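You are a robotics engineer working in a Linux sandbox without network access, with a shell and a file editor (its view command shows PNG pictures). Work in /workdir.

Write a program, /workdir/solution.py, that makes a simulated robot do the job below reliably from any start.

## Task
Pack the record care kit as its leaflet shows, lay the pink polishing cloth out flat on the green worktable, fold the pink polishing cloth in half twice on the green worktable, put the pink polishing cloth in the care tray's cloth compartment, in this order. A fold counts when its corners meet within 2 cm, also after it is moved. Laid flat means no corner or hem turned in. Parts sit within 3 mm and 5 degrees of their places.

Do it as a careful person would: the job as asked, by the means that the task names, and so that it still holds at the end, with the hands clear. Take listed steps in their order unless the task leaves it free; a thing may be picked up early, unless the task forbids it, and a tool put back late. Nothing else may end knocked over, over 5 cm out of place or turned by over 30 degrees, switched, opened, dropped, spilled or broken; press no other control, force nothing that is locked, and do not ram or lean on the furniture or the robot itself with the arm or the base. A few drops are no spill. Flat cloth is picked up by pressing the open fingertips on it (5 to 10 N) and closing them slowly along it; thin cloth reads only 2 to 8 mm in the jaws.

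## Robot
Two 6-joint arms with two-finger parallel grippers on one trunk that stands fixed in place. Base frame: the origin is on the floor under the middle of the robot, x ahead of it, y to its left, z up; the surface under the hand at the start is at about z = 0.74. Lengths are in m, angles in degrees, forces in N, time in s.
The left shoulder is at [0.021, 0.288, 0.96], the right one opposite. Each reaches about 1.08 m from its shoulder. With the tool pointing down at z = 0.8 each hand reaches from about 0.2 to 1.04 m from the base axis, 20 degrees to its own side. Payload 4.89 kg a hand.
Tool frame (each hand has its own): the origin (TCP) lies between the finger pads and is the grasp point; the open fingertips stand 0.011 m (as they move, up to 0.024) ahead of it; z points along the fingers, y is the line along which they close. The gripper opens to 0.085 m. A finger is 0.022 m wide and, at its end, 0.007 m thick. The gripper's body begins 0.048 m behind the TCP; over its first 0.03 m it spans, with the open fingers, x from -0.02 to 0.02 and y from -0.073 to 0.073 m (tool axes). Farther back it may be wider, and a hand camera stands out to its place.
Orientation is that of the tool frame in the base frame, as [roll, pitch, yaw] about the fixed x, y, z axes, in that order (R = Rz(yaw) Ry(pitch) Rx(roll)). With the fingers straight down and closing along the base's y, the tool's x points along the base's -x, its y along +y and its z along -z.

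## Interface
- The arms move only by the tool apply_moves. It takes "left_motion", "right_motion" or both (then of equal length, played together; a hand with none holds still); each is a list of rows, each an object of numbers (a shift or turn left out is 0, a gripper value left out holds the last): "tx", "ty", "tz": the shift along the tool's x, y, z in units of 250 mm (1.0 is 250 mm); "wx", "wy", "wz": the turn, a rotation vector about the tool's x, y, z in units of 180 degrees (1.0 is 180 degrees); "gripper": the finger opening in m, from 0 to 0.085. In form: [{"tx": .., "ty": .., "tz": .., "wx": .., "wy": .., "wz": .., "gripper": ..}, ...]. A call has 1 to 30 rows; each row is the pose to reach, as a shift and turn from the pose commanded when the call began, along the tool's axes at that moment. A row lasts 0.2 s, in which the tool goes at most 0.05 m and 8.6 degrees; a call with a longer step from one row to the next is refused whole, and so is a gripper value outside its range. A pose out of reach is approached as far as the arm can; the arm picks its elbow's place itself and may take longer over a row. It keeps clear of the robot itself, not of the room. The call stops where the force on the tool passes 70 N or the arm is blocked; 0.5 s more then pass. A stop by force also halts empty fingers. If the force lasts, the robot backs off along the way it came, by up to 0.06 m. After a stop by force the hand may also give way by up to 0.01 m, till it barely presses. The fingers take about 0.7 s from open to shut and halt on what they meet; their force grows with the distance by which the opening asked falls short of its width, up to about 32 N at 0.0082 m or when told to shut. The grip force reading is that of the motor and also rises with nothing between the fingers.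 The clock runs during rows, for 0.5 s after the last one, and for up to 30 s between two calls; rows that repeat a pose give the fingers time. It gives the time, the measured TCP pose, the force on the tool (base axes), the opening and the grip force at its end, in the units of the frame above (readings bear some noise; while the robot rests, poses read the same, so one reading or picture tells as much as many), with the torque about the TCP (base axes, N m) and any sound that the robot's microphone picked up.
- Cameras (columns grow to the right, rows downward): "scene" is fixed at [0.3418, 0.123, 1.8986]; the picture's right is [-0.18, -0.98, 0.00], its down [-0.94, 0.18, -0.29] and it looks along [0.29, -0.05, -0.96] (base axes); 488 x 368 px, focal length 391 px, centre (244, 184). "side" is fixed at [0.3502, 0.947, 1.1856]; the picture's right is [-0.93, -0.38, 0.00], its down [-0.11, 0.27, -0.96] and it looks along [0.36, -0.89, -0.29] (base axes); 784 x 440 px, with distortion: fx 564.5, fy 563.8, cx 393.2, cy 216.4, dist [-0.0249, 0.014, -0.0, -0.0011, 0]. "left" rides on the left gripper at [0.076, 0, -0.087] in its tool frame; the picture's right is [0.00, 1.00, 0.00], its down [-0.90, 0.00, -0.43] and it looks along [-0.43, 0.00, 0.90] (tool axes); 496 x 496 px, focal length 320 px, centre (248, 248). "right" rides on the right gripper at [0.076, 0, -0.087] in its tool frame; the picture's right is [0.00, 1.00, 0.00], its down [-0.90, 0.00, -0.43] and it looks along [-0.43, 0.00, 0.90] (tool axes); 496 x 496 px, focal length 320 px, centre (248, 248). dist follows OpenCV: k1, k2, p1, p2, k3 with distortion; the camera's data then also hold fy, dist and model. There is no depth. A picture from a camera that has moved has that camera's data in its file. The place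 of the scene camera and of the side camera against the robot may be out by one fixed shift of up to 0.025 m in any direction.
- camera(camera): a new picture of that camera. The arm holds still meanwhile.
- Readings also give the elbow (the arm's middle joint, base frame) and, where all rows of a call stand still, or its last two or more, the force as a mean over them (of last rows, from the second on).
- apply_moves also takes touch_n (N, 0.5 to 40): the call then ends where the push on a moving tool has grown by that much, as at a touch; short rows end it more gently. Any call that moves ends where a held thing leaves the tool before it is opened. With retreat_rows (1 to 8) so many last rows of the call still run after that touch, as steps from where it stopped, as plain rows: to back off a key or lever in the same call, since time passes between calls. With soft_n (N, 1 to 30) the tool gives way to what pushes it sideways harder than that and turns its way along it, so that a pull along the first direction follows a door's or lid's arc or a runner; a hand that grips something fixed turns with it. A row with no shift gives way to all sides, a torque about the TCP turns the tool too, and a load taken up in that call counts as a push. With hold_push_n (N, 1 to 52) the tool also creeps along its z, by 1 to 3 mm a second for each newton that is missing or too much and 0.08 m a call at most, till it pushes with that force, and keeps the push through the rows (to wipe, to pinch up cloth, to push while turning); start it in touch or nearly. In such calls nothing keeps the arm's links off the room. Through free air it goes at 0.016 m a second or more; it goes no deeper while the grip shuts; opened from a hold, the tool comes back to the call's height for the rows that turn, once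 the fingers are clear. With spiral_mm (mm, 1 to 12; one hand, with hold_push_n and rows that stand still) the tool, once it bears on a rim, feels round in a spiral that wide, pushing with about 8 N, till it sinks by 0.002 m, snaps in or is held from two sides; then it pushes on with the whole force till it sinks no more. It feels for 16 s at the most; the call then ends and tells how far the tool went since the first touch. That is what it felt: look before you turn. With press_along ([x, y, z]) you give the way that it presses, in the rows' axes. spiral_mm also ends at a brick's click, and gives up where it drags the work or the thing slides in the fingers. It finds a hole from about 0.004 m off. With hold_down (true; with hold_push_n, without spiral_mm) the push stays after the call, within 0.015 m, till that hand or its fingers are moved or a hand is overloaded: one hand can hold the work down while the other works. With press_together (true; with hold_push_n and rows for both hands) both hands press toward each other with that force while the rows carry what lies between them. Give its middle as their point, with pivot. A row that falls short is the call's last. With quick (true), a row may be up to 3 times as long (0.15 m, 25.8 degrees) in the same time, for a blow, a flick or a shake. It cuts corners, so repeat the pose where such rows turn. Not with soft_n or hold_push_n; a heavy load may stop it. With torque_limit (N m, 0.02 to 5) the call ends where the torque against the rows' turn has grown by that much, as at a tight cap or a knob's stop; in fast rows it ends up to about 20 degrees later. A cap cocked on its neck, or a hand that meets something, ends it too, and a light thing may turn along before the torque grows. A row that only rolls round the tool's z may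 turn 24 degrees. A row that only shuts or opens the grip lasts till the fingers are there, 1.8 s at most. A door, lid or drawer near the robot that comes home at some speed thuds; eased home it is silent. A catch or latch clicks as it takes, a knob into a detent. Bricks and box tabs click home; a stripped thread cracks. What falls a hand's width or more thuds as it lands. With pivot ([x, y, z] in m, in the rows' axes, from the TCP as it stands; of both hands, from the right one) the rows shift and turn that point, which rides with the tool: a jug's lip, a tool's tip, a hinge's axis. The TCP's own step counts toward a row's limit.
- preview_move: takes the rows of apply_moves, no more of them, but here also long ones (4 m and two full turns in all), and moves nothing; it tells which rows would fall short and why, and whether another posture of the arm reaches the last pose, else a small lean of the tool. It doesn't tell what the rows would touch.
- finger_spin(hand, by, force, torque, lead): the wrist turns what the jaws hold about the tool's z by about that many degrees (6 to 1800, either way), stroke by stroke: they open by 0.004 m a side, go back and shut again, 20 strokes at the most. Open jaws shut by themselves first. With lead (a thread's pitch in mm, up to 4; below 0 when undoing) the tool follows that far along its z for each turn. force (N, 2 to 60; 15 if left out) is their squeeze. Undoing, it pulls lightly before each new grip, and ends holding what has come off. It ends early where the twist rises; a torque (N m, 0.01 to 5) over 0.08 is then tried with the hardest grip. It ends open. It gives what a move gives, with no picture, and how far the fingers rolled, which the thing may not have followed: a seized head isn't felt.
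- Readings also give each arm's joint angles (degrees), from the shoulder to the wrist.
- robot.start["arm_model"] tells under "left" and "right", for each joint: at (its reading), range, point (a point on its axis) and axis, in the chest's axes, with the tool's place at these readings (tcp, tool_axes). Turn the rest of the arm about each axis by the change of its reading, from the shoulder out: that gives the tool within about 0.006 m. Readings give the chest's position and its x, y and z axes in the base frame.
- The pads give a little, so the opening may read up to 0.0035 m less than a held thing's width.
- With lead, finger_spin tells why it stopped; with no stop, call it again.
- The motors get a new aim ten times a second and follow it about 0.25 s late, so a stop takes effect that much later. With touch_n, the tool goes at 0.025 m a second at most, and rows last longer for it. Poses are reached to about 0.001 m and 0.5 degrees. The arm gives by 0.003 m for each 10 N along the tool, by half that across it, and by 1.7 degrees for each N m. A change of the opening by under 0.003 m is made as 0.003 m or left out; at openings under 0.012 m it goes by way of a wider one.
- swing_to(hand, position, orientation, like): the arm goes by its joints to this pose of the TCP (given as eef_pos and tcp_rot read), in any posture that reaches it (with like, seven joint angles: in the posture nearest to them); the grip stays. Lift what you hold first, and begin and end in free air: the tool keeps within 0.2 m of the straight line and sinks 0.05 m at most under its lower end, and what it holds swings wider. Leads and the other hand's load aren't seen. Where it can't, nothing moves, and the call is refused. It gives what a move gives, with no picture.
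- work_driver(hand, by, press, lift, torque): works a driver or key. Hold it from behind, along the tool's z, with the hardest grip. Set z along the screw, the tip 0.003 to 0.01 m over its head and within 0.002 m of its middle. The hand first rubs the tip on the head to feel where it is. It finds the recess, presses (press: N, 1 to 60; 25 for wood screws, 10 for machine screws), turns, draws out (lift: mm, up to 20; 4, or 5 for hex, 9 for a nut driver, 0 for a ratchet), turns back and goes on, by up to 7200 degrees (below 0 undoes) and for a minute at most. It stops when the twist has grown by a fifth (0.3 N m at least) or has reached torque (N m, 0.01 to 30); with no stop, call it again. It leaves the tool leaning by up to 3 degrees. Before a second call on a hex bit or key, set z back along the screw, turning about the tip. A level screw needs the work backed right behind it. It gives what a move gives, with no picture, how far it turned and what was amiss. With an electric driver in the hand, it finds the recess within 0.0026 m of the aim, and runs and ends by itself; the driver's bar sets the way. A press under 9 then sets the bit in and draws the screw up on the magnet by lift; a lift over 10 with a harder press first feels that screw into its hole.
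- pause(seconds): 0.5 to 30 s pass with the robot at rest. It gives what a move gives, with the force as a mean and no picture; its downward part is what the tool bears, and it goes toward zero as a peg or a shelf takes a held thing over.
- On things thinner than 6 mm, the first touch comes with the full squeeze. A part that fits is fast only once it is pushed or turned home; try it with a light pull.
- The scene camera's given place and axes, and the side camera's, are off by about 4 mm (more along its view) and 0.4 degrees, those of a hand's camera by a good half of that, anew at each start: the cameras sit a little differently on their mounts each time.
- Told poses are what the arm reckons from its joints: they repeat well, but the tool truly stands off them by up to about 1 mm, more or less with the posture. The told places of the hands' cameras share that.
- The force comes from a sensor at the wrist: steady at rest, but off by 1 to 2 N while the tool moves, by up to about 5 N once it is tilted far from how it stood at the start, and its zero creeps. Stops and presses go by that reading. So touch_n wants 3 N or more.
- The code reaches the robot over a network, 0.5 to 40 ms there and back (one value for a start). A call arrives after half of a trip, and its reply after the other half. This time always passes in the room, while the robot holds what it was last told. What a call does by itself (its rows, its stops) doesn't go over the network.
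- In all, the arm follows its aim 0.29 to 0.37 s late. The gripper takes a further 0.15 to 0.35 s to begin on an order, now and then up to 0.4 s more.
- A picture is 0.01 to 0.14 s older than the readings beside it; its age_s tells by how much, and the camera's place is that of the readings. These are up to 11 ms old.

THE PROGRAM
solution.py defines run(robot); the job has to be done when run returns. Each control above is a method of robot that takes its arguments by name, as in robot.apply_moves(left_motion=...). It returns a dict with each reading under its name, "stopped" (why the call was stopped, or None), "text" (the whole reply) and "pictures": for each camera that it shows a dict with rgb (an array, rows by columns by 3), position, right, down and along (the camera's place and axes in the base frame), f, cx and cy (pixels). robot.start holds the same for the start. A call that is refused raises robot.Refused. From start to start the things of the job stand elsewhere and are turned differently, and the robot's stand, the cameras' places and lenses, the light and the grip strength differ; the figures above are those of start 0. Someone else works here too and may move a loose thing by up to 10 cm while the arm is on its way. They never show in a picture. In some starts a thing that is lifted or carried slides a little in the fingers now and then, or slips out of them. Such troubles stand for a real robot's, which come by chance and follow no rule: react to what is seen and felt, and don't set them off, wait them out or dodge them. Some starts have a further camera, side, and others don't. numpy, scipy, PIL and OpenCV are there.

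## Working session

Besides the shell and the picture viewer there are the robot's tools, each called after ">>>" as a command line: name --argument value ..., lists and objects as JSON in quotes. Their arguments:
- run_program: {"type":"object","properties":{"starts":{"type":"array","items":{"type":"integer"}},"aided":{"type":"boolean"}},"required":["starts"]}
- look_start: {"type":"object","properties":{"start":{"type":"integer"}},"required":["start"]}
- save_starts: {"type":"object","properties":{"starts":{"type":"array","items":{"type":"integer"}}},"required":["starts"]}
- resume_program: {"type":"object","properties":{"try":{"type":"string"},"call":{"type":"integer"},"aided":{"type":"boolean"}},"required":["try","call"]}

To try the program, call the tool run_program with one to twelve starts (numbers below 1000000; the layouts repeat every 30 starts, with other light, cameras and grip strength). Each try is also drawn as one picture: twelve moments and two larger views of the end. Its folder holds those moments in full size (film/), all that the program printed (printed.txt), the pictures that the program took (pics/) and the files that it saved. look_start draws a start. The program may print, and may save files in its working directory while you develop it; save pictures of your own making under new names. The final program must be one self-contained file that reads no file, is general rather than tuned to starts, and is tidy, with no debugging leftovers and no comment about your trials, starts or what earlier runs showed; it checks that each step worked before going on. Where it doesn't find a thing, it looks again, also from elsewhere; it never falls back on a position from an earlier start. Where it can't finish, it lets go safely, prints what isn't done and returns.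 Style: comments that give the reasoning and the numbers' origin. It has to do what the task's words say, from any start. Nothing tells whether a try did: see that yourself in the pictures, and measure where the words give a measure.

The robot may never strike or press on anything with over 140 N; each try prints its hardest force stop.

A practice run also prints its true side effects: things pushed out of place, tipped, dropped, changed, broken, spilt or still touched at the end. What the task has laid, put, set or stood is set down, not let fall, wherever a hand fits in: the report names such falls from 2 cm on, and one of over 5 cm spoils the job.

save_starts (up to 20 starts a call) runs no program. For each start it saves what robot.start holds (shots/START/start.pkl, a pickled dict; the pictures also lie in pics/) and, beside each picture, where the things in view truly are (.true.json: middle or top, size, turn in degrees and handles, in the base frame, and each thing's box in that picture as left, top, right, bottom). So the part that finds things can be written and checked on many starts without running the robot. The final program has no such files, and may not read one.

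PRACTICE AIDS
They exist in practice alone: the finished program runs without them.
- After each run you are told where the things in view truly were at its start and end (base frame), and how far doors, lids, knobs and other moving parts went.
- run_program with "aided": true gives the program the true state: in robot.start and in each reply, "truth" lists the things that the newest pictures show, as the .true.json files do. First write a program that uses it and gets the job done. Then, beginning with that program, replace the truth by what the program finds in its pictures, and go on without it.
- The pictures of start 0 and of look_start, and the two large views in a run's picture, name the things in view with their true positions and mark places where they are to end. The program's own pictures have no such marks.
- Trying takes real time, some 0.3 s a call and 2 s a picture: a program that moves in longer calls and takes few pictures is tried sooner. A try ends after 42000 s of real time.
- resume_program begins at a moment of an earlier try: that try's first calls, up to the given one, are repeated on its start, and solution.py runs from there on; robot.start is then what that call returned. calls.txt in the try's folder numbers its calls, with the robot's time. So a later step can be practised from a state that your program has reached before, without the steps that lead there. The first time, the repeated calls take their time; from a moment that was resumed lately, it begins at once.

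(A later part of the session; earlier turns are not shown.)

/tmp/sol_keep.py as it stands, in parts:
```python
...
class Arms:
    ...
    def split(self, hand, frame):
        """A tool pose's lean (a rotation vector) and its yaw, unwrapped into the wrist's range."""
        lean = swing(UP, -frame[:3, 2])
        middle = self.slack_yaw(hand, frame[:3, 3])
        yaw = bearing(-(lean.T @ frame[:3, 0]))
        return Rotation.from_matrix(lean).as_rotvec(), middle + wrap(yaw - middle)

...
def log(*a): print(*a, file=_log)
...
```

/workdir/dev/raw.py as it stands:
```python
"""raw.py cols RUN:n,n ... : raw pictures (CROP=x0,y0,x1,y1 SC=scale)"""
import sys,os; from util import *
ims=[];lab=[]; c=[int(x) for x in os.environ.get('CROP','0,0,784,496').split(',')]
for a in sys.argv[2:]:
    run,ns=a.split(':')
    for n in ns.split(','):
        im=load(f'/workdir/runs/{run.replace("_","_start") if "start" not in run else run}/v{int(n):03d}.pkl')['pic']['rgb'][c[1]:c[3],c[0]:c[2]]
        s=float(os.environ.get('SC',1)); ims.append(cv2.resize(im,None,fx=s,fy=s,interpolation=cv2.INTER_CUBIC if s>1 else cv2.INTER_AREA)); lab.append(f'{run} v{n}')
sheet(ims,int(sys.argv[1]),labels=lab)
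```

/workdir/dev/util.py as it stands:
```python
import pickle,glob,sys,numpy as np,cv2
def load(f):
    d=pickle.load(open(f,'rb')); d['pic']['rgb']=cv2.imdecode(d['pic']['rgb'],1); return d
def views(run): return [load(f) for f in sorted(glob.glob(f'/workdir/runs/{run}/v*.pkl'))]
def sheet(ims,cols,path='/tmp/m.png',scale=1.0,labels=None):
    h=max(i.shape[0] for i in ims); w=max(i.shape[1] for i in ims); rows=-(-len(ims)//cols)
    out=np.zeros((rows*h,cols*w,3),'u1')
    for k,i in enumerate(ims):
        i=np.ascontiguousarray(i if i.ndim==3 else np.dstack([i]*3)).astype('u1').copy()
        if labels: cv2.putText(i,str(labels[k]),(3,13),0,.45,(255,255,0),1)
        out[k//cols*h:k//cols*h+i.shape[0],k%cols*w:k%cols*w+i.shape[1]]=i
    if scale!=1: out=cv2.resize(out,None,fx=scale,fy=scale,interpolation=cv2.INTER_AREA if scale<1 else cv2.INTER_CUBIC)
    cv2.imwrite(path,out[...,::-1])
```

```bash
cd /workdir && for s in 421 126 140; do sed -n '/^R arch/,/^R free/p' runs/068_start$s/log.txt | cut -c1-130 | grep -v CLOTH; echo; done | head -120
```

```text
R arch v10 s66 depth9 drag40 lean 20
 [106] apply 13 {'quick': True} real 4/455 t 164.2  ('l', [0.5636, 0.3466, 0.9107], [-179.9, -0.3, 103.9], [-0.5, 0.7, -0.1], 0.02
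 [107] apply 3 {'quick': True} real 2/456 t 166.1  ('l', [0.5639, 0.2669, 0.8505], [179.9, 0.1, 104.0], [-0.8, 0.1, 0.2], 0.0851) 
 [108] pic v030 left fold_twice
 [109] apply 4  real 1/459 t 167.6  ('r', [0.5946, 0.1465, 0.7922], [-179.8, 4.1, -75.9], [-0.1, 0.4, 0.3], 0.0464)
 [110] apply 4  real 5/464 t 169.1  ('r', [0.5947, 0.1464, 0.7652], [180.0, 4.0, -75.9], [-0.4, -0.4, 0.7], 0.0464)
 [111] apply 3  real 5/469 t 170.3  ('r', [0.5947, 0.1464, 0.7629], [180.0, 4.0, -75.9], [-1.5, -1.2, 8.3], 0.0467)
 [112] apply 3  real 10/479 t 172.8  ('r', [0.5951, 0.1474, 0.7628], [-179.7, 3.9, -75.9], [-1.6, -0.8, 15.1], 0.0471)
 [113] apply 11  real 20/500 t 177.5  ('r', [0.5956, 0.1475, 0.7657], [-180.0, 4.1, -76.0], [-1.1, -0.4, 15.3], 0.003)
 [114] apply 2  real 6/505 t 178.5  ('r', [0.5952, 0.1473, 0.7761], [179.7, 4.1, -76.0], [-0.2, 0.8, -0.3], 0.003)
 [115] apply 5  real 8/514 t 180.2  ('r', [0.5958, 0.1386, 0.7862], [-179.9, 24.0, -76.0], [0.2, -0.3, 0.4], 0.003)
 [116] pic v031 left fold_twice
 [117] pic v032 scene fold_twice
 [118] pic v033 left fold_twice
R raised out  -14  -10  -16  -16 al  -14  -12   10   12 gaps 85.1 3.0
 [119] pic v034 side fold_twice
R seen   11   -2  127 |    0   -4  115 open 85 s 58
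 [120] apply 1  real 5/522 t 181.2  ('l', [0.5671, 0.2445, 0.8203], [180.0, 0.0, 104.0], [-0.6, 0.1, 0.1], 0.0851)
 [121] apply 3  real 6/528 t 182.4  ('l', [0.5671, 0.2445, 0.7807], [179.9, 0.1, 104.0], [-0.5, 0.2, 0.1], 0.0851)
 [122] apply 4  real 8/536 t 183.8  ('l', [0.5672, 0.2445, 0.7541], [179.9, 0.1, 104.0], [0.1, -0.1, 2.1], 0.0851)
R down True
 [123] pic v035 left fold_twice
 [124] apply 3  real 8/545 t 185.1  ('l', [0.5676, 0.2448, 0.7531], [179.9, 0.1, 104.0], [-1.4, 1.1, 8.8], 0.0855)
 [125] apply 10  real 23/569 t 188.4  ('l', [0.5696, 0.2443, 0.7666], [179.7, 0.1, 104.0], [-3.8, 0.1, 25.4], 0.0046) ('r', [0.594
R closed None 4.6
 [126] apply 2  real 9/578 t 189.4  ('l', [0.5697, 0.2439, 0.776], [180.0, -0.3, 104.0], [-1.1, 0.2, -0.4], 0.0046) ('r', [0.5946,
 [127] pic v036 scene fold_twice
 [128] pic v037 left fold_twice
R clamped out   -6   -7   -2   -2 al  -50  -41   47   53 gaps 4.6 3.0
 [129] pic v038 side fold_twice
 [130] apply 4  real 13/594 t 190.9  ('l', [0.5698, 0.2442, 0.8485], [180.0, -0.3, 104.0], [-0.5, -0.3, -0.5], 0.0046) ('r', [0.59
 [131] pic v039 left fold_twice
 [132] pic v040 side fold_twice
 [133] pic v041 scene fold_twice
R plumb | al   12  -34  -27 lat  -16  -16   -4 dz   -4   -4    1 top 141 | err 46 
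 [134] apply 6  real 18/615 t 192.9  ('l', [0.6264, 0.2685, 0.8497], [146.9, 0.0, 104.2], [-1.9, 0.6, 0.9], 0.0046) ('r', [0.6329,
 [135] pic v042 left fold_twice
 [136] pic v043 side fold_twice
 [137] pic v044 scene fold_twice
R hang | al   -2  -46  -34 lat  -16  -12    0 dz  -16  -16   -6 top 137 | err 50 
 [138] apply 9  real 28/646 t 195.4  ('l', [0.5202, 0.2408, 0.7683], [146.9, 0.1, 104.2], [-0.9, 2.0, 1.6], 0.0046) ('r', [0.5258,
 [139] pic v045 left fold_twice
 [140] pic v046 side fold_twice
 [141] pic v047 scene fold_twice
R laid | al   13   -4   -6 lat  -19  -19  -10 dz    6  -14   -8 top 55 | err 26 
 [142] apply 1  real 16/665 t 196.7  ('l', [0.5203, 0.2408, 0.7688], [146.8, 0.0, 104.2], [-0.2, 2.0, 2.3], 0.0224)
 [143] apply 5  real 24/688 t 198.4  ('l', [0.5029, 0.3083, 0.8079], [146.9, 0.1, 104.1], [-1.2, 1.4, 0.4], 0.0224)
 [144] pic v048 left fold_twice
 [145] pic v049 scene fold_twice
R left off | al   15   15   -5 lat  -18  -22  -10 dz    5    0    1 top 55 | err 27 
 [146] apply 4  real 15/705 t 199.9  ('r', [0.5025, 0.1216, 0.7668], [-146.8, 7.7, -73.8], [-0.5, 0.5, 3.1], 0.003)
 [147] pic v050 scene fold_twice
 [148] apply 1  real 7/713 t 201.1  ('r', [0.5023, 0.1216, 0.7666], [-146.8, 7.7, -73.7], [-0.6, 0.7, 3.8], 0.0228)
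 [149] apply 2  real 3/717 t 202.2  ('r', [0.478, 0.1085, 0.8068], [-146.8, 7.7, -73.7], [0.4, -0.3, 0.7], 0.0224)
 [150] apply 2  real 2/718 t 204.1  ('l', [0.5044, 0.309, 0.8903], [146.9, 0.1, 104.2], [-1.2, 0.7, 0.3], 0.0224) ('r', [0.4779, 0
 [151] apply 6 {'quick': True} real 2/720 t 206.0  ('l', [0.4208, 0.6202, 1.0186], [-179.7, -0.2, 179.7], [-0.7, 0.3, -0.4], 0.022
 [152] apply 8 {'quick': True} real 2/723 t 208.2  ('r', [0.5932, 0.1858, 0.9787], [-179.8, -11.8, 180.0], [0.1, 0.3, 0.0], 0.0851
 [153] pic v051 right fold_twice
  OUT sides [110. 146. 126. 130.] span [136. 146.] area 0.274  True 479,237:0.69- 503,114:0.47- 631,142:0.31- 604,262:0.28*0 625,2
 [154] pic v052 scene fold_twice
R free | al   15   14   -3 lat  -19  -21   -8 dz    5   -1    0 top 29 | err 26 spans [136. 146.]

R arch v10 s52 depth2 drag40 lean 10
 [168] apply 13 {'quick': True} real 3/721 t 266.9  ('l', [0.5609, 0.3513, 0.9092], [-180.0, -0.2, 105.2], [-0.3, 0.2, 0.1], 0.022
 [169] apply 3 {'quick': True} real 1/722 t 268.1  ('l', [0.5604, 0.2718, 0.8507], [179.9, -0.3, 105.2], [0.4, -0.1, 0.1], 0.0848)
 [170] pic v040 left fold_twice
 [171] apply 4  real 1/724 t 269.6  ('r', [0.5952, 0.1455, 0.7922], [-179.9, 3.8, -74.8], [-0.6, -0.3, -0.2], 0.0459)
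 [172] apply 4  real 2/726 t 271.0  ('r', [0.5954, 0.1456, 0.765], [179.8, 4.1, -74.8], [-0.7, -0.5, 0.2], 0.0459)
 [173] apply 3  real 4/730 t 272.2  ('r', [0.5958, 0.1455, 0.7628], [179.9, 4.1, -74.8], [-1.9, -1.2, 8.7], 0.0465)
 [174] apply 3  real 8/738 t 273.4  ('r', [0.5959, 0.1457, 0.7627], [179.9, 4.0, -74.8], [-1.2, -2.9, 14.1], 0.0468)
 [175] apply 3  real 7/745 t 274.6  ('r', [0.596, 0.1457, 0.7626], [179.8, 3.9, -74.8], [-1.5, -3.5, 16.3], 0.0473)
 [176] apply 11  real 29/774 t 279.1  ('r', [0.5961, 0.1465, 0.7657], [180.0, 4.3, -74.8], [-2.7, -1.0, 17.3], 0.0045)
 [177] apply 2  real 11/785 t 280.7  ('r', [0.596, 0.1463, 0.7757], [180.0, 4.3, -74.8], [-0.6, -0.5, -0.9], 0.0031)
 [178] apply 3  real 8/793 t 281.9  ('r', [0.5965, 0.1417, 0.7877], [179.9, 14.0, -74.8], [-1.0, -0.6, -0.8], 0.0031)
 [179] pic v041 left fold_twice
 [180] pic v042 scene fold_twice
 [181] pic v043 left fold_twice
R raised out  -17  -17  -18  -19 al  -10   -8    8    7 gaps 84.8 3.1
 [182] pic v044 side fold_twice
R seen    2   -0  130 |   -8   -0  121 open 80 s 52
 [183] apply 1  real 9/805 t 283.5  ('l', [0.5664, 0.2505, 0.8222], [-179.9, 0.2, 105.2], [0.5, -0.5, 0.2], 0.0801)
 [184] apply 3  real 6/812 t 284.7  ('l', [0.5668, 0.25, 0.7828], [-179.9, 0.2, 105.2], [0.5, -0.1, -0.1], 0.0801)
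 [185] apply 4  real 9/821 t 286.1  ('l', [0.5667, 0.25, 0.756], [179.8, -0.2, 105.2], [0.2, -0.5, 1.5], 0.0801)
R down True
 [186] pic v045 left fold_twice
 [187] apply 3  real 10/832 t 287.3  ('l', [0.567, 0.2501, 0.7551], [179.9, -0.1, 105.2], [-0.5, 0.5, 6.8], 0.0809)
 [188] apply 3  real 10/842 t 288.5  ('l', [0.5672, 0.2501, 0.7548], [180.0, -0.1, 105.2], [-0.9, 0.8, 9.6], 0.0812)
 [189] apply 10  real 32/874 t 292.6  ('l', [0.5679, 0.2494, 0.7661], [179.8, 0.1, 105.1], [-0.7, -0.9, 19.6], 0.0048) ('r', [0.59
R closed None 4.8
 [190] apply 2  real 10/884 t 293.6  ('l', [0.568, 0.2494, 0.7756], [179.7, 0.1, 105.1], [0.2, -1.1, -0.4], 0.0039) ('r', [0.5965,
 [191] pic v046 scene fold_twice
 [192] pic v047 left fold_twice
R clamped out   -4   -3    0   -1 al  -51  -49   53   53 gaps 3.9 3.1
 [193] pic v048 side fold_twice
 [194] apply 5  real 14/901 t 295.3  ('l', [0.5682, 0.2487, 0.8546], [179.9, -0.1, 105.1], [0.8, -1.2, -0.5], 0.0039) ('r', [0.598
 [195] pic v049 left fold_twice
 [196] pic v050 side fold_twice
 [197] pic v051 scene fold_twice
R plumb | al   -8  -15  -19 lat    0   -1   -0 dz   -3   -3    0 top 141 | err 19 
 [198] apply 6  real 17/920 t 297.2  ('l', [0.624, 0.2712, 0.8558], [147.2, 0.2, 105.0], [-0.3, -0.4, -0.1], 0.0039) ('r', [0.6375
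 [199] pic v052 left fold_twice
 [200] pic v053 side fold_twice
 [201] pic v054 scene fold_twice
R hang | al   -6  -11  -17 lat    2   -2   -4 dz   -4   -9   -9 top 138 | err 19 
 [202] apply 10  real 26/949 t 299.9  ('l', [0.513, 0.2418, 0.7681], [147.0, -0.2, 105.0], [0.6, 0.0, 1.4], 0.0045) ('r', [0.5261,
 [203] pic v055 left fold_twice
 [204] pic v056 side fold_twice
 [205] pic v057 scene fold_twice
R laid | al    1   -0   -9 lat    2   -4   -1 dz   -2   -3   -3 top 50 | err 10 
 [206] apply 1  real 12/963 t 301.2  ('l', [0.5131, 0.2418, 0.768], [146.9, -0.2, 105.0], [0.8, 0.6, 1.0], 0.0221)
 [207] apply 5  real 12/976 t 302.8  ('l', [0.4951, 0.3095, 0.8074], [146.9, -0.1, 104.9], [0.1, 0.3, -0.6], 0.0224)
 [208] pic v058 left fold_twice
 [209] pic v059 scene fold_twice
R left off | al    1   -0   -9 lat    2   -4   -1 dz   -2   -3   -3 top 50 | err 10 
 [210] apply 4  real 11/989 t 304.3  ('r', [0.5048, 0.1173, 0.7663], [-146.6, 7.4, -72.7], [1.2, -0.2, 0.4], 0.0031)
 [211] pic v060 scene fold_twice
 [212] apply 1  real 7/996 t 305.5  ('r', [0.5047, 0.1175, 0.7672], [-146.6, 7.4, -72.6], [1.1, 0.3, 1.7], 0.0227)
 [213] apply 3  real 4/1000 t 306.8  ('r', [0.4803, 0.1042, 0.807], [-146.6, 7.4, -72.7], [1.3, 0.1, -1.0], 0.0224)
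 [214] apply 2  real 1/1001 t 307.8  ('l', [0.4948, 0.3096, 0.8897], [147.0, -0.2, 105.0], [-0.1, 0.7, -0.8], 0.0224) ('r', [0.480
 [215] apply 6 {'quick': True} real 2/1003 t 309.7  ('l', [0.4196, 0.6199, 1.0199], [-179.7, 0.0, -180.0], [0.0, -1.3, -0.8], 0.02
```

```bash
cd /workdir/dev && SC=0.75 python raw.py 5 068_421:33,35,37,39,45 068_126:43,45,47,49,55 068_140:33,35,37,39,45 && cp /tmp/m.png /tmp/m1.png && CROP=150,100,600,440 SC=1 python raw.py 4 068_421:34,38,40,46 068_126:44,48,50,56 068_140:34,38,40,46
```

```text
(no output)
```

View /tmp/m1.png

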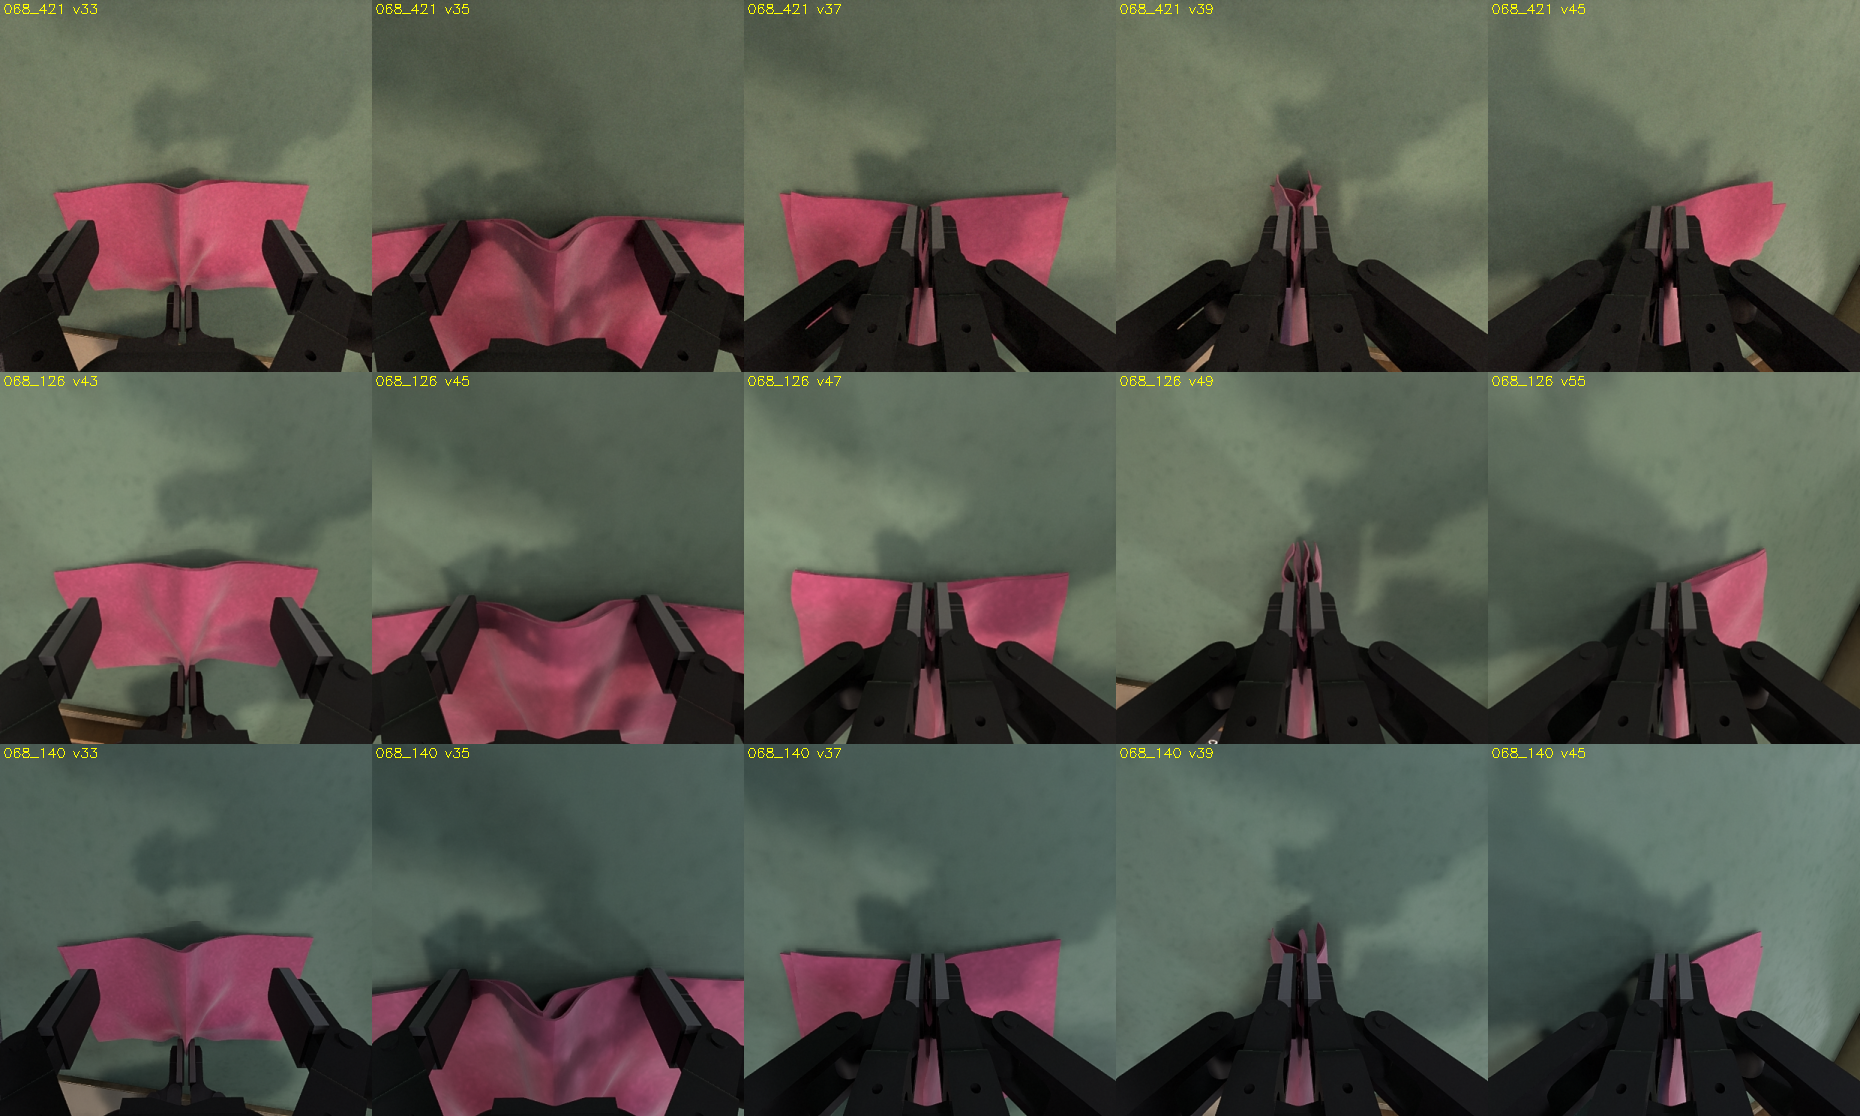

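View /tmp/m.png

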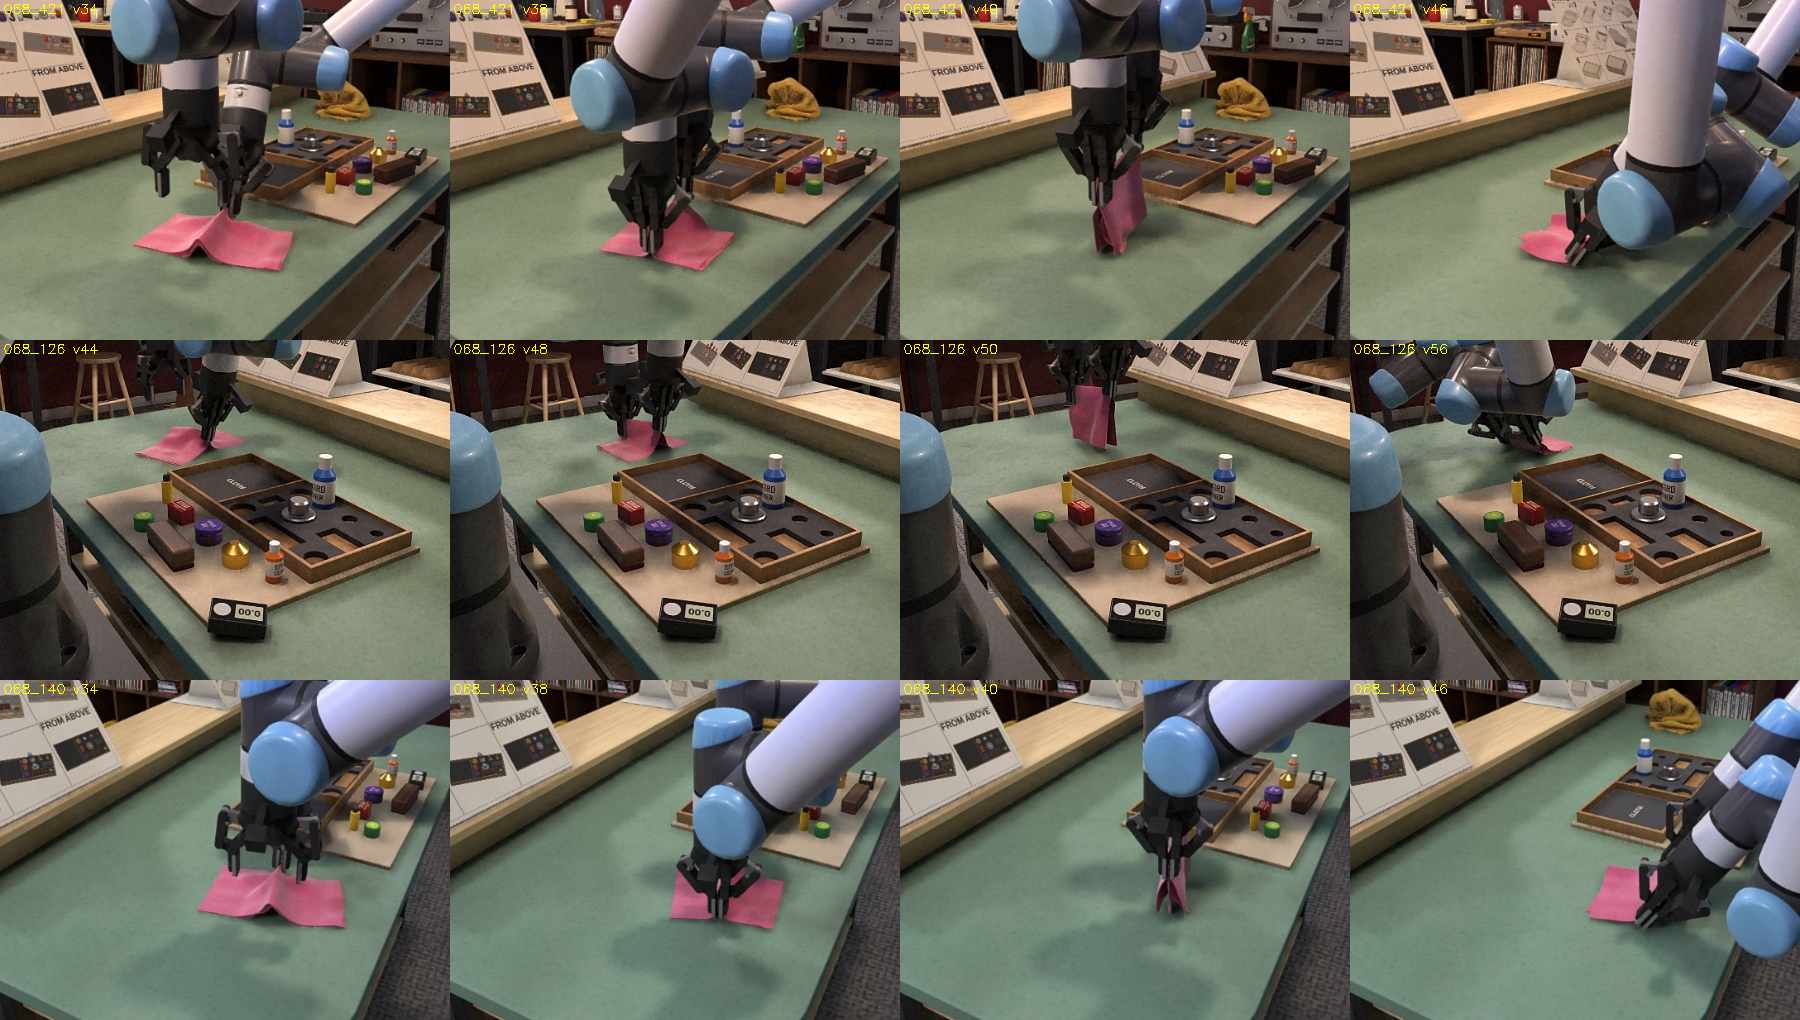

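```bash
cd /workdir/dev && cat > idx.py <<'E'
"""idx.py RUN tag offset starts... : picture numbers just before an 'R tag' line"""
import sys,re
run,tag,off=sys.argv[1],sys.argv[2],[int(x) for x in sys.argv[3].split(',')]
for s in sys.argv[4:]:
    last=None; out=[]
    for l in open(f'/workdir/runs/{run}_start{s}/log.txt'):
        m=re.search(r'pic v(\d+)',l)
        if m: last=int(m.group(1))
        if l.startswith('R '+tag): out=[last+o for o in off]
    if out: print(f'{run}_{s}:'+','.join(map(str,out)),end=' ')
E
CROP=188,200,308,330 SC=2.5 python raw.py 6 $(python idx.py 068 plumb -2 126 94 883 913 351 96 140 124 123 421 451 110) && cp /tmp/m.png /tmp/m1.png; python - <<'E'
from util import *
import re,sys
ims=[];lab=[]
for s in (126,94,883,913,351,96,140,124,123,421,451,110):
    last=None
    for l in open(f'/workdir/runs/068_start{s}/log.txt'):
        m=re.search(r'pic v(\d+)',l)
        if m: last=int(m.group(1))
        if l.startswith('R plumb'): n=last-1
    p=load(f'/workdir/runs/068_start{s}/v{n:03d}.pkl')['pic']; im=p['rgb']
    r,g,b=[im[...,i].astype(int) for i in range(3)]
    m=((r>1.6*g)&(b>0.9*g)&(r>110)).astype(np.uint8)
    k,L,st,c=cv2.connectedComponentsWithStats(m); j=1+st[1:,4].argmax(); x,y=c[j].astype(int)
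    x=np.clip(x,50,im.shape[1]-50); y=np.clip(y,60,im.shape[0]-60)
    ims.append(cv2.resize(im[y-60:y+60,x-50:x+50],None,fx=3,fy=3,interpolation=cv2.INTER_CUBIC)); lab.append(str(s))
sheet(ims,6,labels=lab)
E
```

```text
(no output)
```

View /tmp/m1.png

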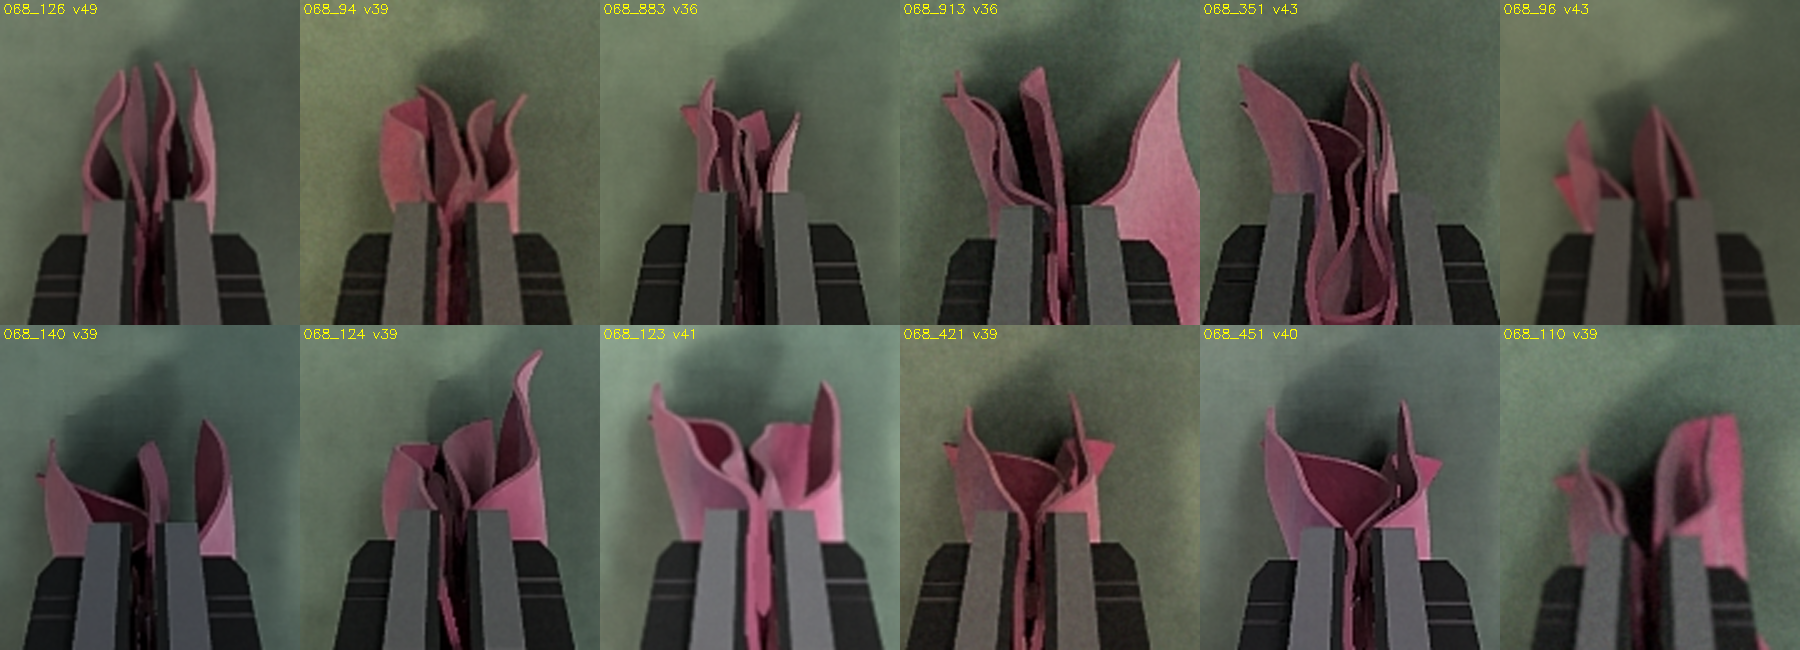

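View /tmp/m.png

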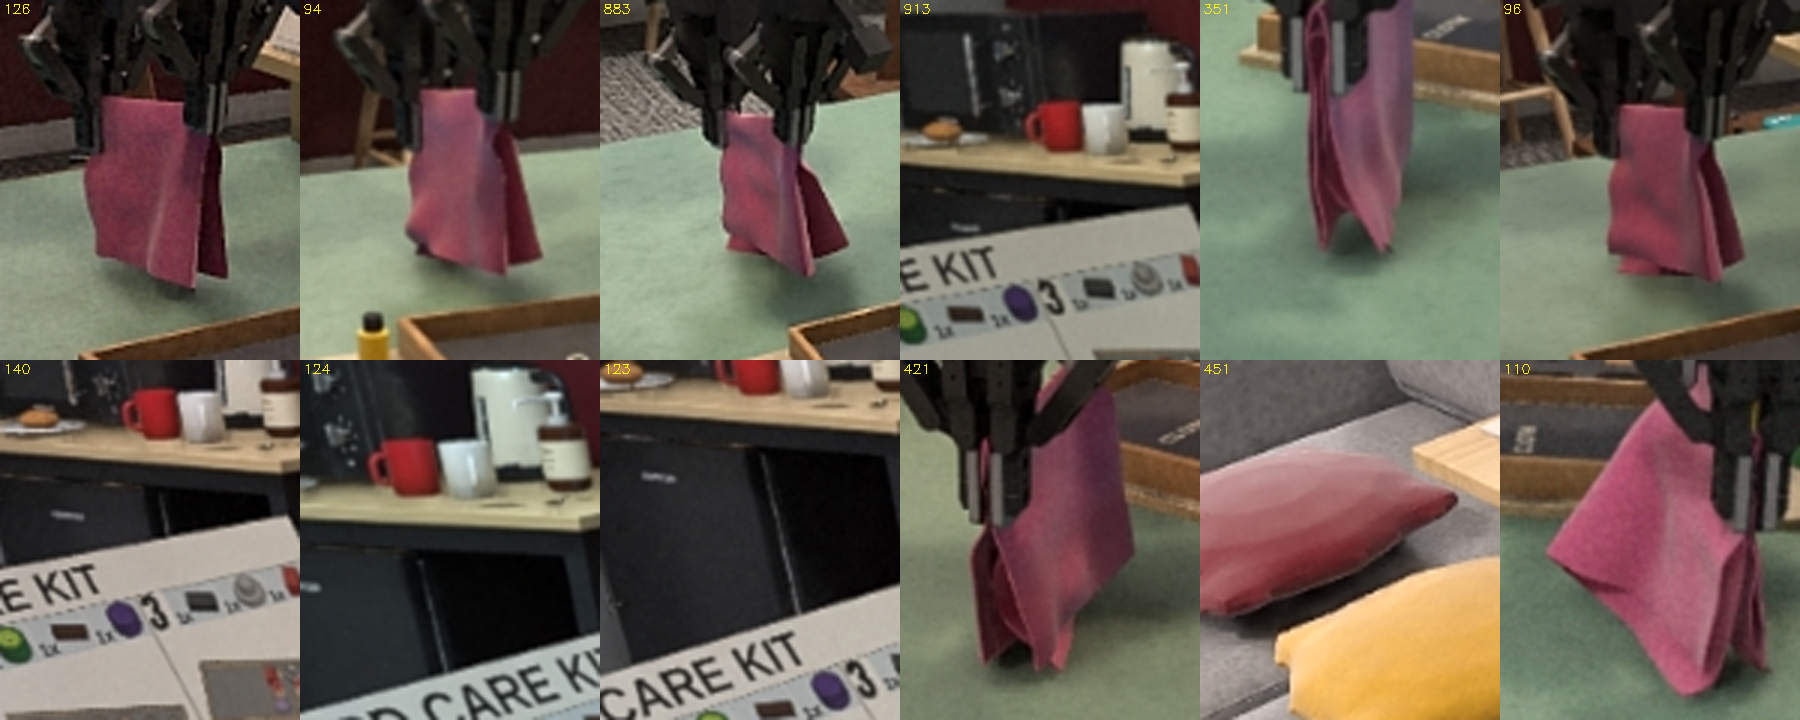

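```bash
cd /workdir && for s in 126 94 883 96 913 140 110 351 123 421 451; do echo == $s; sed -n '/^R free/,$p' runs/068_start$s/log.txt | grep -E "PINCH|CLOTH|pic v.*stow" | cut -c1-170 | head -12; done; python - <<'E'
import json,glob
d=json.load(open(glob.glob('/workdir/shots/0/pics/*scene.true.json')[0]))
for t in (d if isinstance(d,list) else d.get('things',d)):
    if 'pink' in str(t): print(t if not isinstance(d,dict) else (t,d[t] if t in d else None))
E
```

```text
== 126
 [226] pic v064 right stow:
CLOTH taken 593,266,1 601,266,4 603,268,2 602,265,1 open 0.24 top 29 d 9 3 3 9 x 10 3
  PINCH r 511,179 g40 lean5 -> 3.9;
 [230] pic v065 scene stow:
CLOTH letgo 470,-11,16 474,-2,20 471,-1,17 473,-3,16 open 0.26 top 31 d 11 4 3 9 x 10 4
CLOTH see 470,-11,16 473,-2,20 471,-1,17 473,-3,16 open 0.26 top 30 d 10 4 3 9 x 10 4
CLOTH end 470,-11,16 473,-2,20 471,-1,17 473,-3,16 open 0.26 top 30 d 10 4 3 9 x 10 4
== 94
 [171] pic v054 right stow:
CLOTH taken 605,365,11 608,360,6 607,365,2 598,364,1 open 0.25 top 28 d 8 6 9 12 x 9 12
  PINCH r 512,280 g40 lean5 -> 3.9;
 [175] pic v055 scene stow:
CLOTH letgo 515,92,26 517,91,21 513,91,18 514,84,16 open 0.26 top 31 d 5 5 7 13 x 8 9
CLOTH see 515,92,26 517,91,21 513,91,17 514,84,16 open 0.26 top 30 d 5 6 7 13 x 9 9
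CLOTH end 515,92,26 517,91,21 513,91,17 514,84,16 open 0.26 top 30 d 5 6 7 13 x 9 9
== 883
 [153] pic v051 right stow:
CLOTH taken 605,206,6 606,202,4 605,206,1 587,206,1 open 0.24 top 29 d 5 5 18 19 x 5 20
  PINCH r 517,120 g40 lean5 -> 3.9;
 [157] pic v052 scene stow:
CLOTH letgo 563,-61,21 569,-61,20 566,-58,18 567,-64,16 open 0.27 top 35 d 6 5 6 7 x 5 5
CLOTH see 563,-62,22 569,-61,20 566,-59,18 567,-64,16 open 0.28 top 32 d 6 4 5 7 x 6 5
CLOTH end 563,-62,22 569,-61,20 566,-59,18 567,-64,16 open 0.28 top 32 d 6 4 5 7 x 6 5
== 96
 [183] pic v058 right stow:
CLOTH taken 606,264,5 606,264,3 622,246,1 600,258,1 open 0.25 top 28 d 2 24 25 9 x 24 9
  PINCH r 515,176 g40 lean5 -> 4.3;
 [187] pic v059 scene stow:
CLOTH letgo 455,-12,20 455,-13,18 474,-6,18 463,-19,16 open 0.26 top 34 d 2 20 17 11 x 20 10
CLOTH see 455,-12,20 455,-13,18 474,-6,18 463,-19,16 open 0.26 top 34 d 2 20 17 11 x 20 10
CLOTH end 455,-12,20 455,-13,18 474,-6,18 463,-19,16 open 0.26 top 34 d 2 20 17 11 x 20 10
== 913
 [153] pic v051 right stow:
CLOTH taken 566,231,5 592,214,8 606,210,1 588,210,1 open 0.26 top 38 d 31 16 18 31 x 45 9
  PINCH r 514,124 g40 lean5 -> 2.8;
 [157] pic v052 scene stow:
CLOTH letgo 539,-90,25 565,-65,23 573,-57,16 569,-68,16 open 0.3 top 36 d 36 13 12 38 x 48 9
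CLOTH see 539,-90,25 565,-65,23 573,-57,16 569,-68,16 open 0.3 top 37 d 36 13 12 38 x 48 9
CLOTH end 539,-90,25 565,-65,23 573,-57,16 569,-68,16 open 0.3 top 37 d 36 13 12 38 x 48 9
== 140
 [163] pic v054 right stow:
CLOTH taken 622,271,5 644,258,4 656,253,1 636,257,1 open 0.25 top 45 d 26 13 20 20 x 39 9
  PINCH r 560,166 g40 lean5 -> 4.8;
 [167] pic v055 scene stow:
CLOTH letgo 639,-48,30 658,-22,18 665,-17,16 664,-24,16 open 0.28 top 36 d 34 9 7 37 x 43 7
CLOTH see 639,-48,30 658,-22,18 665,-17,16 663,-24,16 open 0.28 top 36 d 34 9 7 37 x 43 6
CLOTH end 639,-48,30 658,-22,18 665,-17,16 663,-24,16 open 0.28 top 36 d 34 9 7 37 x 43 6
== 110
 [173] pic v054 right stow:
CLOTH taken 637,254,8 665,242,3 665,242,1 642,249,1 open 0.26 top 33 d 31 2 24 10 x 31 24
  PINCH r 555,166 g40 lean5 -> 2.4;
 [177] pic v055 scene stow:
CLOTH letgo 665,-22,23 697,1,40 691,-1,37 677,-13,16 open 0.28 top 42 d 43 7 28 17 x 36 34
CLOTH see 665,-22,23 697,1,40 691,-1,37 677,-13,16 open 0.28 top 42 d 43 7 28 17 x 36 34
CLOTH end 665,-22,23 697,1,40 691,-1,37 677,-13,16 open 0.28 top 42 d 43 7 28 17 x 36 34
== 351
 [193] pic v058 right stow:
CLOTH taken 568,335,1 595,324,4 617,312,1 594,318,1 open 0.27 top 40 d 29 25 24 31 x 54 7
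  PINCH r 514,229 g40 lean5 -> 2.0;
 [197] pic v059 scene stow:
CLOTH letgo 589,7,23 617,46,26 637,54,35 623,42,16 open 0.3 top 40 d 48 23 26 49 x 68 12
CLOTH see 589,7,23 617,46,26 637,54,35 623,42,16 open 0.3 top 39 d 48 23 26 49 x 68 12
CLOTH end 589,7,23 617,46,26 637,54,35 623,42,16 open 0.3 top 39 d 48 23 26 49 x 68 12
== 123
 [178] pic v056 right stow:
CLOTH taken 561,331,3 617,317,1 612,321,1 594,321,1 open 0.27 top 25 d 58 6 18 35 x 52 23
  PINCH r 511,227 g40 lean6 -> 1.6;
 [182] pic v057 scene stow:
CLOTH letgo 586,12,38 630,65,46 624,65,43 620,53,26 open 0.3 top 46 d 69 7 21 55 x 65 25
CLOTH see 586,12,38 630,65,46 624,65,43 620,53,26 open 0.3 top 46 d 69 7 21 55 x 65 25
CLOTH end 586,12,38 630,65,46 624,65,43 620,53,26 open 0.3 top 46 d 69 7 21 55 x 65 25
== 421
 [162] pic v054 right stow:
CLOTH taken 569,287,1 623,264,9 623,262,1 602,268,2 open 0.28 top 27 d 59 8 22 38 x 60 22
  PINCH r 513,181 g40 lean5 -> 1.5;
 [166] pic v055 scene stow:
CLOTH letgo 589,-49,30 647,7,42 648,7,38 637,-3,17 open 0.32 top 42 d 82 4 26 68 x 82 29
CLOTH see 589,-49,30 647,7,42 648,7,38 637,-4,17 open 0.32 top 42 d 82 4 26 67 x 82 29
CLOTH end 589,-49,30 647,7,42 648,7,38 637,-4,17 open 0.32 top 42 d 82 4 26 67 x 82 29
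== 451
 [176] pic v055 right stow:
CLOTH taken 559,293,1 613,274,6 610,274,1 590,277,1 open 0.28 top 27 d 57 6 20 35 x 54 24
  PINCH r 510,181 g40 lean5 -> 2.4;
 [180] pic v056 scene stow:
CLOTH letgo 589,-41,33 645,10,44 643,9,40 632,0,16 open 0.31 top 44 d 77 5 28 62 x 74 32
CLOTH see 589,-41,33 645,10,44 643,9,40 632,0,16 open 0.31 top 44 d 77 5 28 62 x 74 32
CLOTH end 589,-41,33 645,10,44 643,9,40 632,0,16 open 0.31 top 44 d 77 5 28 62 x 74 32Traceback (most recent call last):
  File "<stdin>", line 4, in <module>
TypeError: unhashable type: 'dict'
```

```bash
cd /workdir/dev && python - <<'E'
import json,glob
d=json.load(open(glob.glob('/workdir/shots/0/pics/*scene.true.json')[0]))
L=d if isinstance(d,list) else d['things']
print([t for t in L if 'pink' in str(t)])
E
CROP=100,100,400,400 SC=1 python raw.py 6 068_126:62,64 068_96:56,58 068_913:49,51 068_140:52,54 068_351:56,58 068_421:51,54 ; grep -n "pic v" ../runs/068_start421/log.txt | tail -8
```

```text
[{'name': 'pink polishing cloth', 'centre': [0.774, 0.306, 0.758], 'corners': [[0.692, 0.246, 0.753], [0.762, 0.194, 0.747], [0.841, 0.379, 0.745], [0.811, 0.411, 0.741]], 'top_z': 0.793, 'own_corners': [[0.811, 0.411, 0.741], [0.788, 0.335, 0.741], [0.833, 0.23, 0.741], [0.701, 0.235, 0.772]], 'lies_open': 0.26, 'box': [131, 155, 197, 197]}]
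200: [154] pic v052 scene fold_twice
204: [156] pic v053 right put_away:
211: [162] pic v054 right stow:
218: [166] pic v055 scene stow:
225: [171] pic v056 right put_away:
229: [173] pic v057 right put_away:
231: [174] pic v058 scene fold_twice
234: [175] pic v059 scene fold_twice
```

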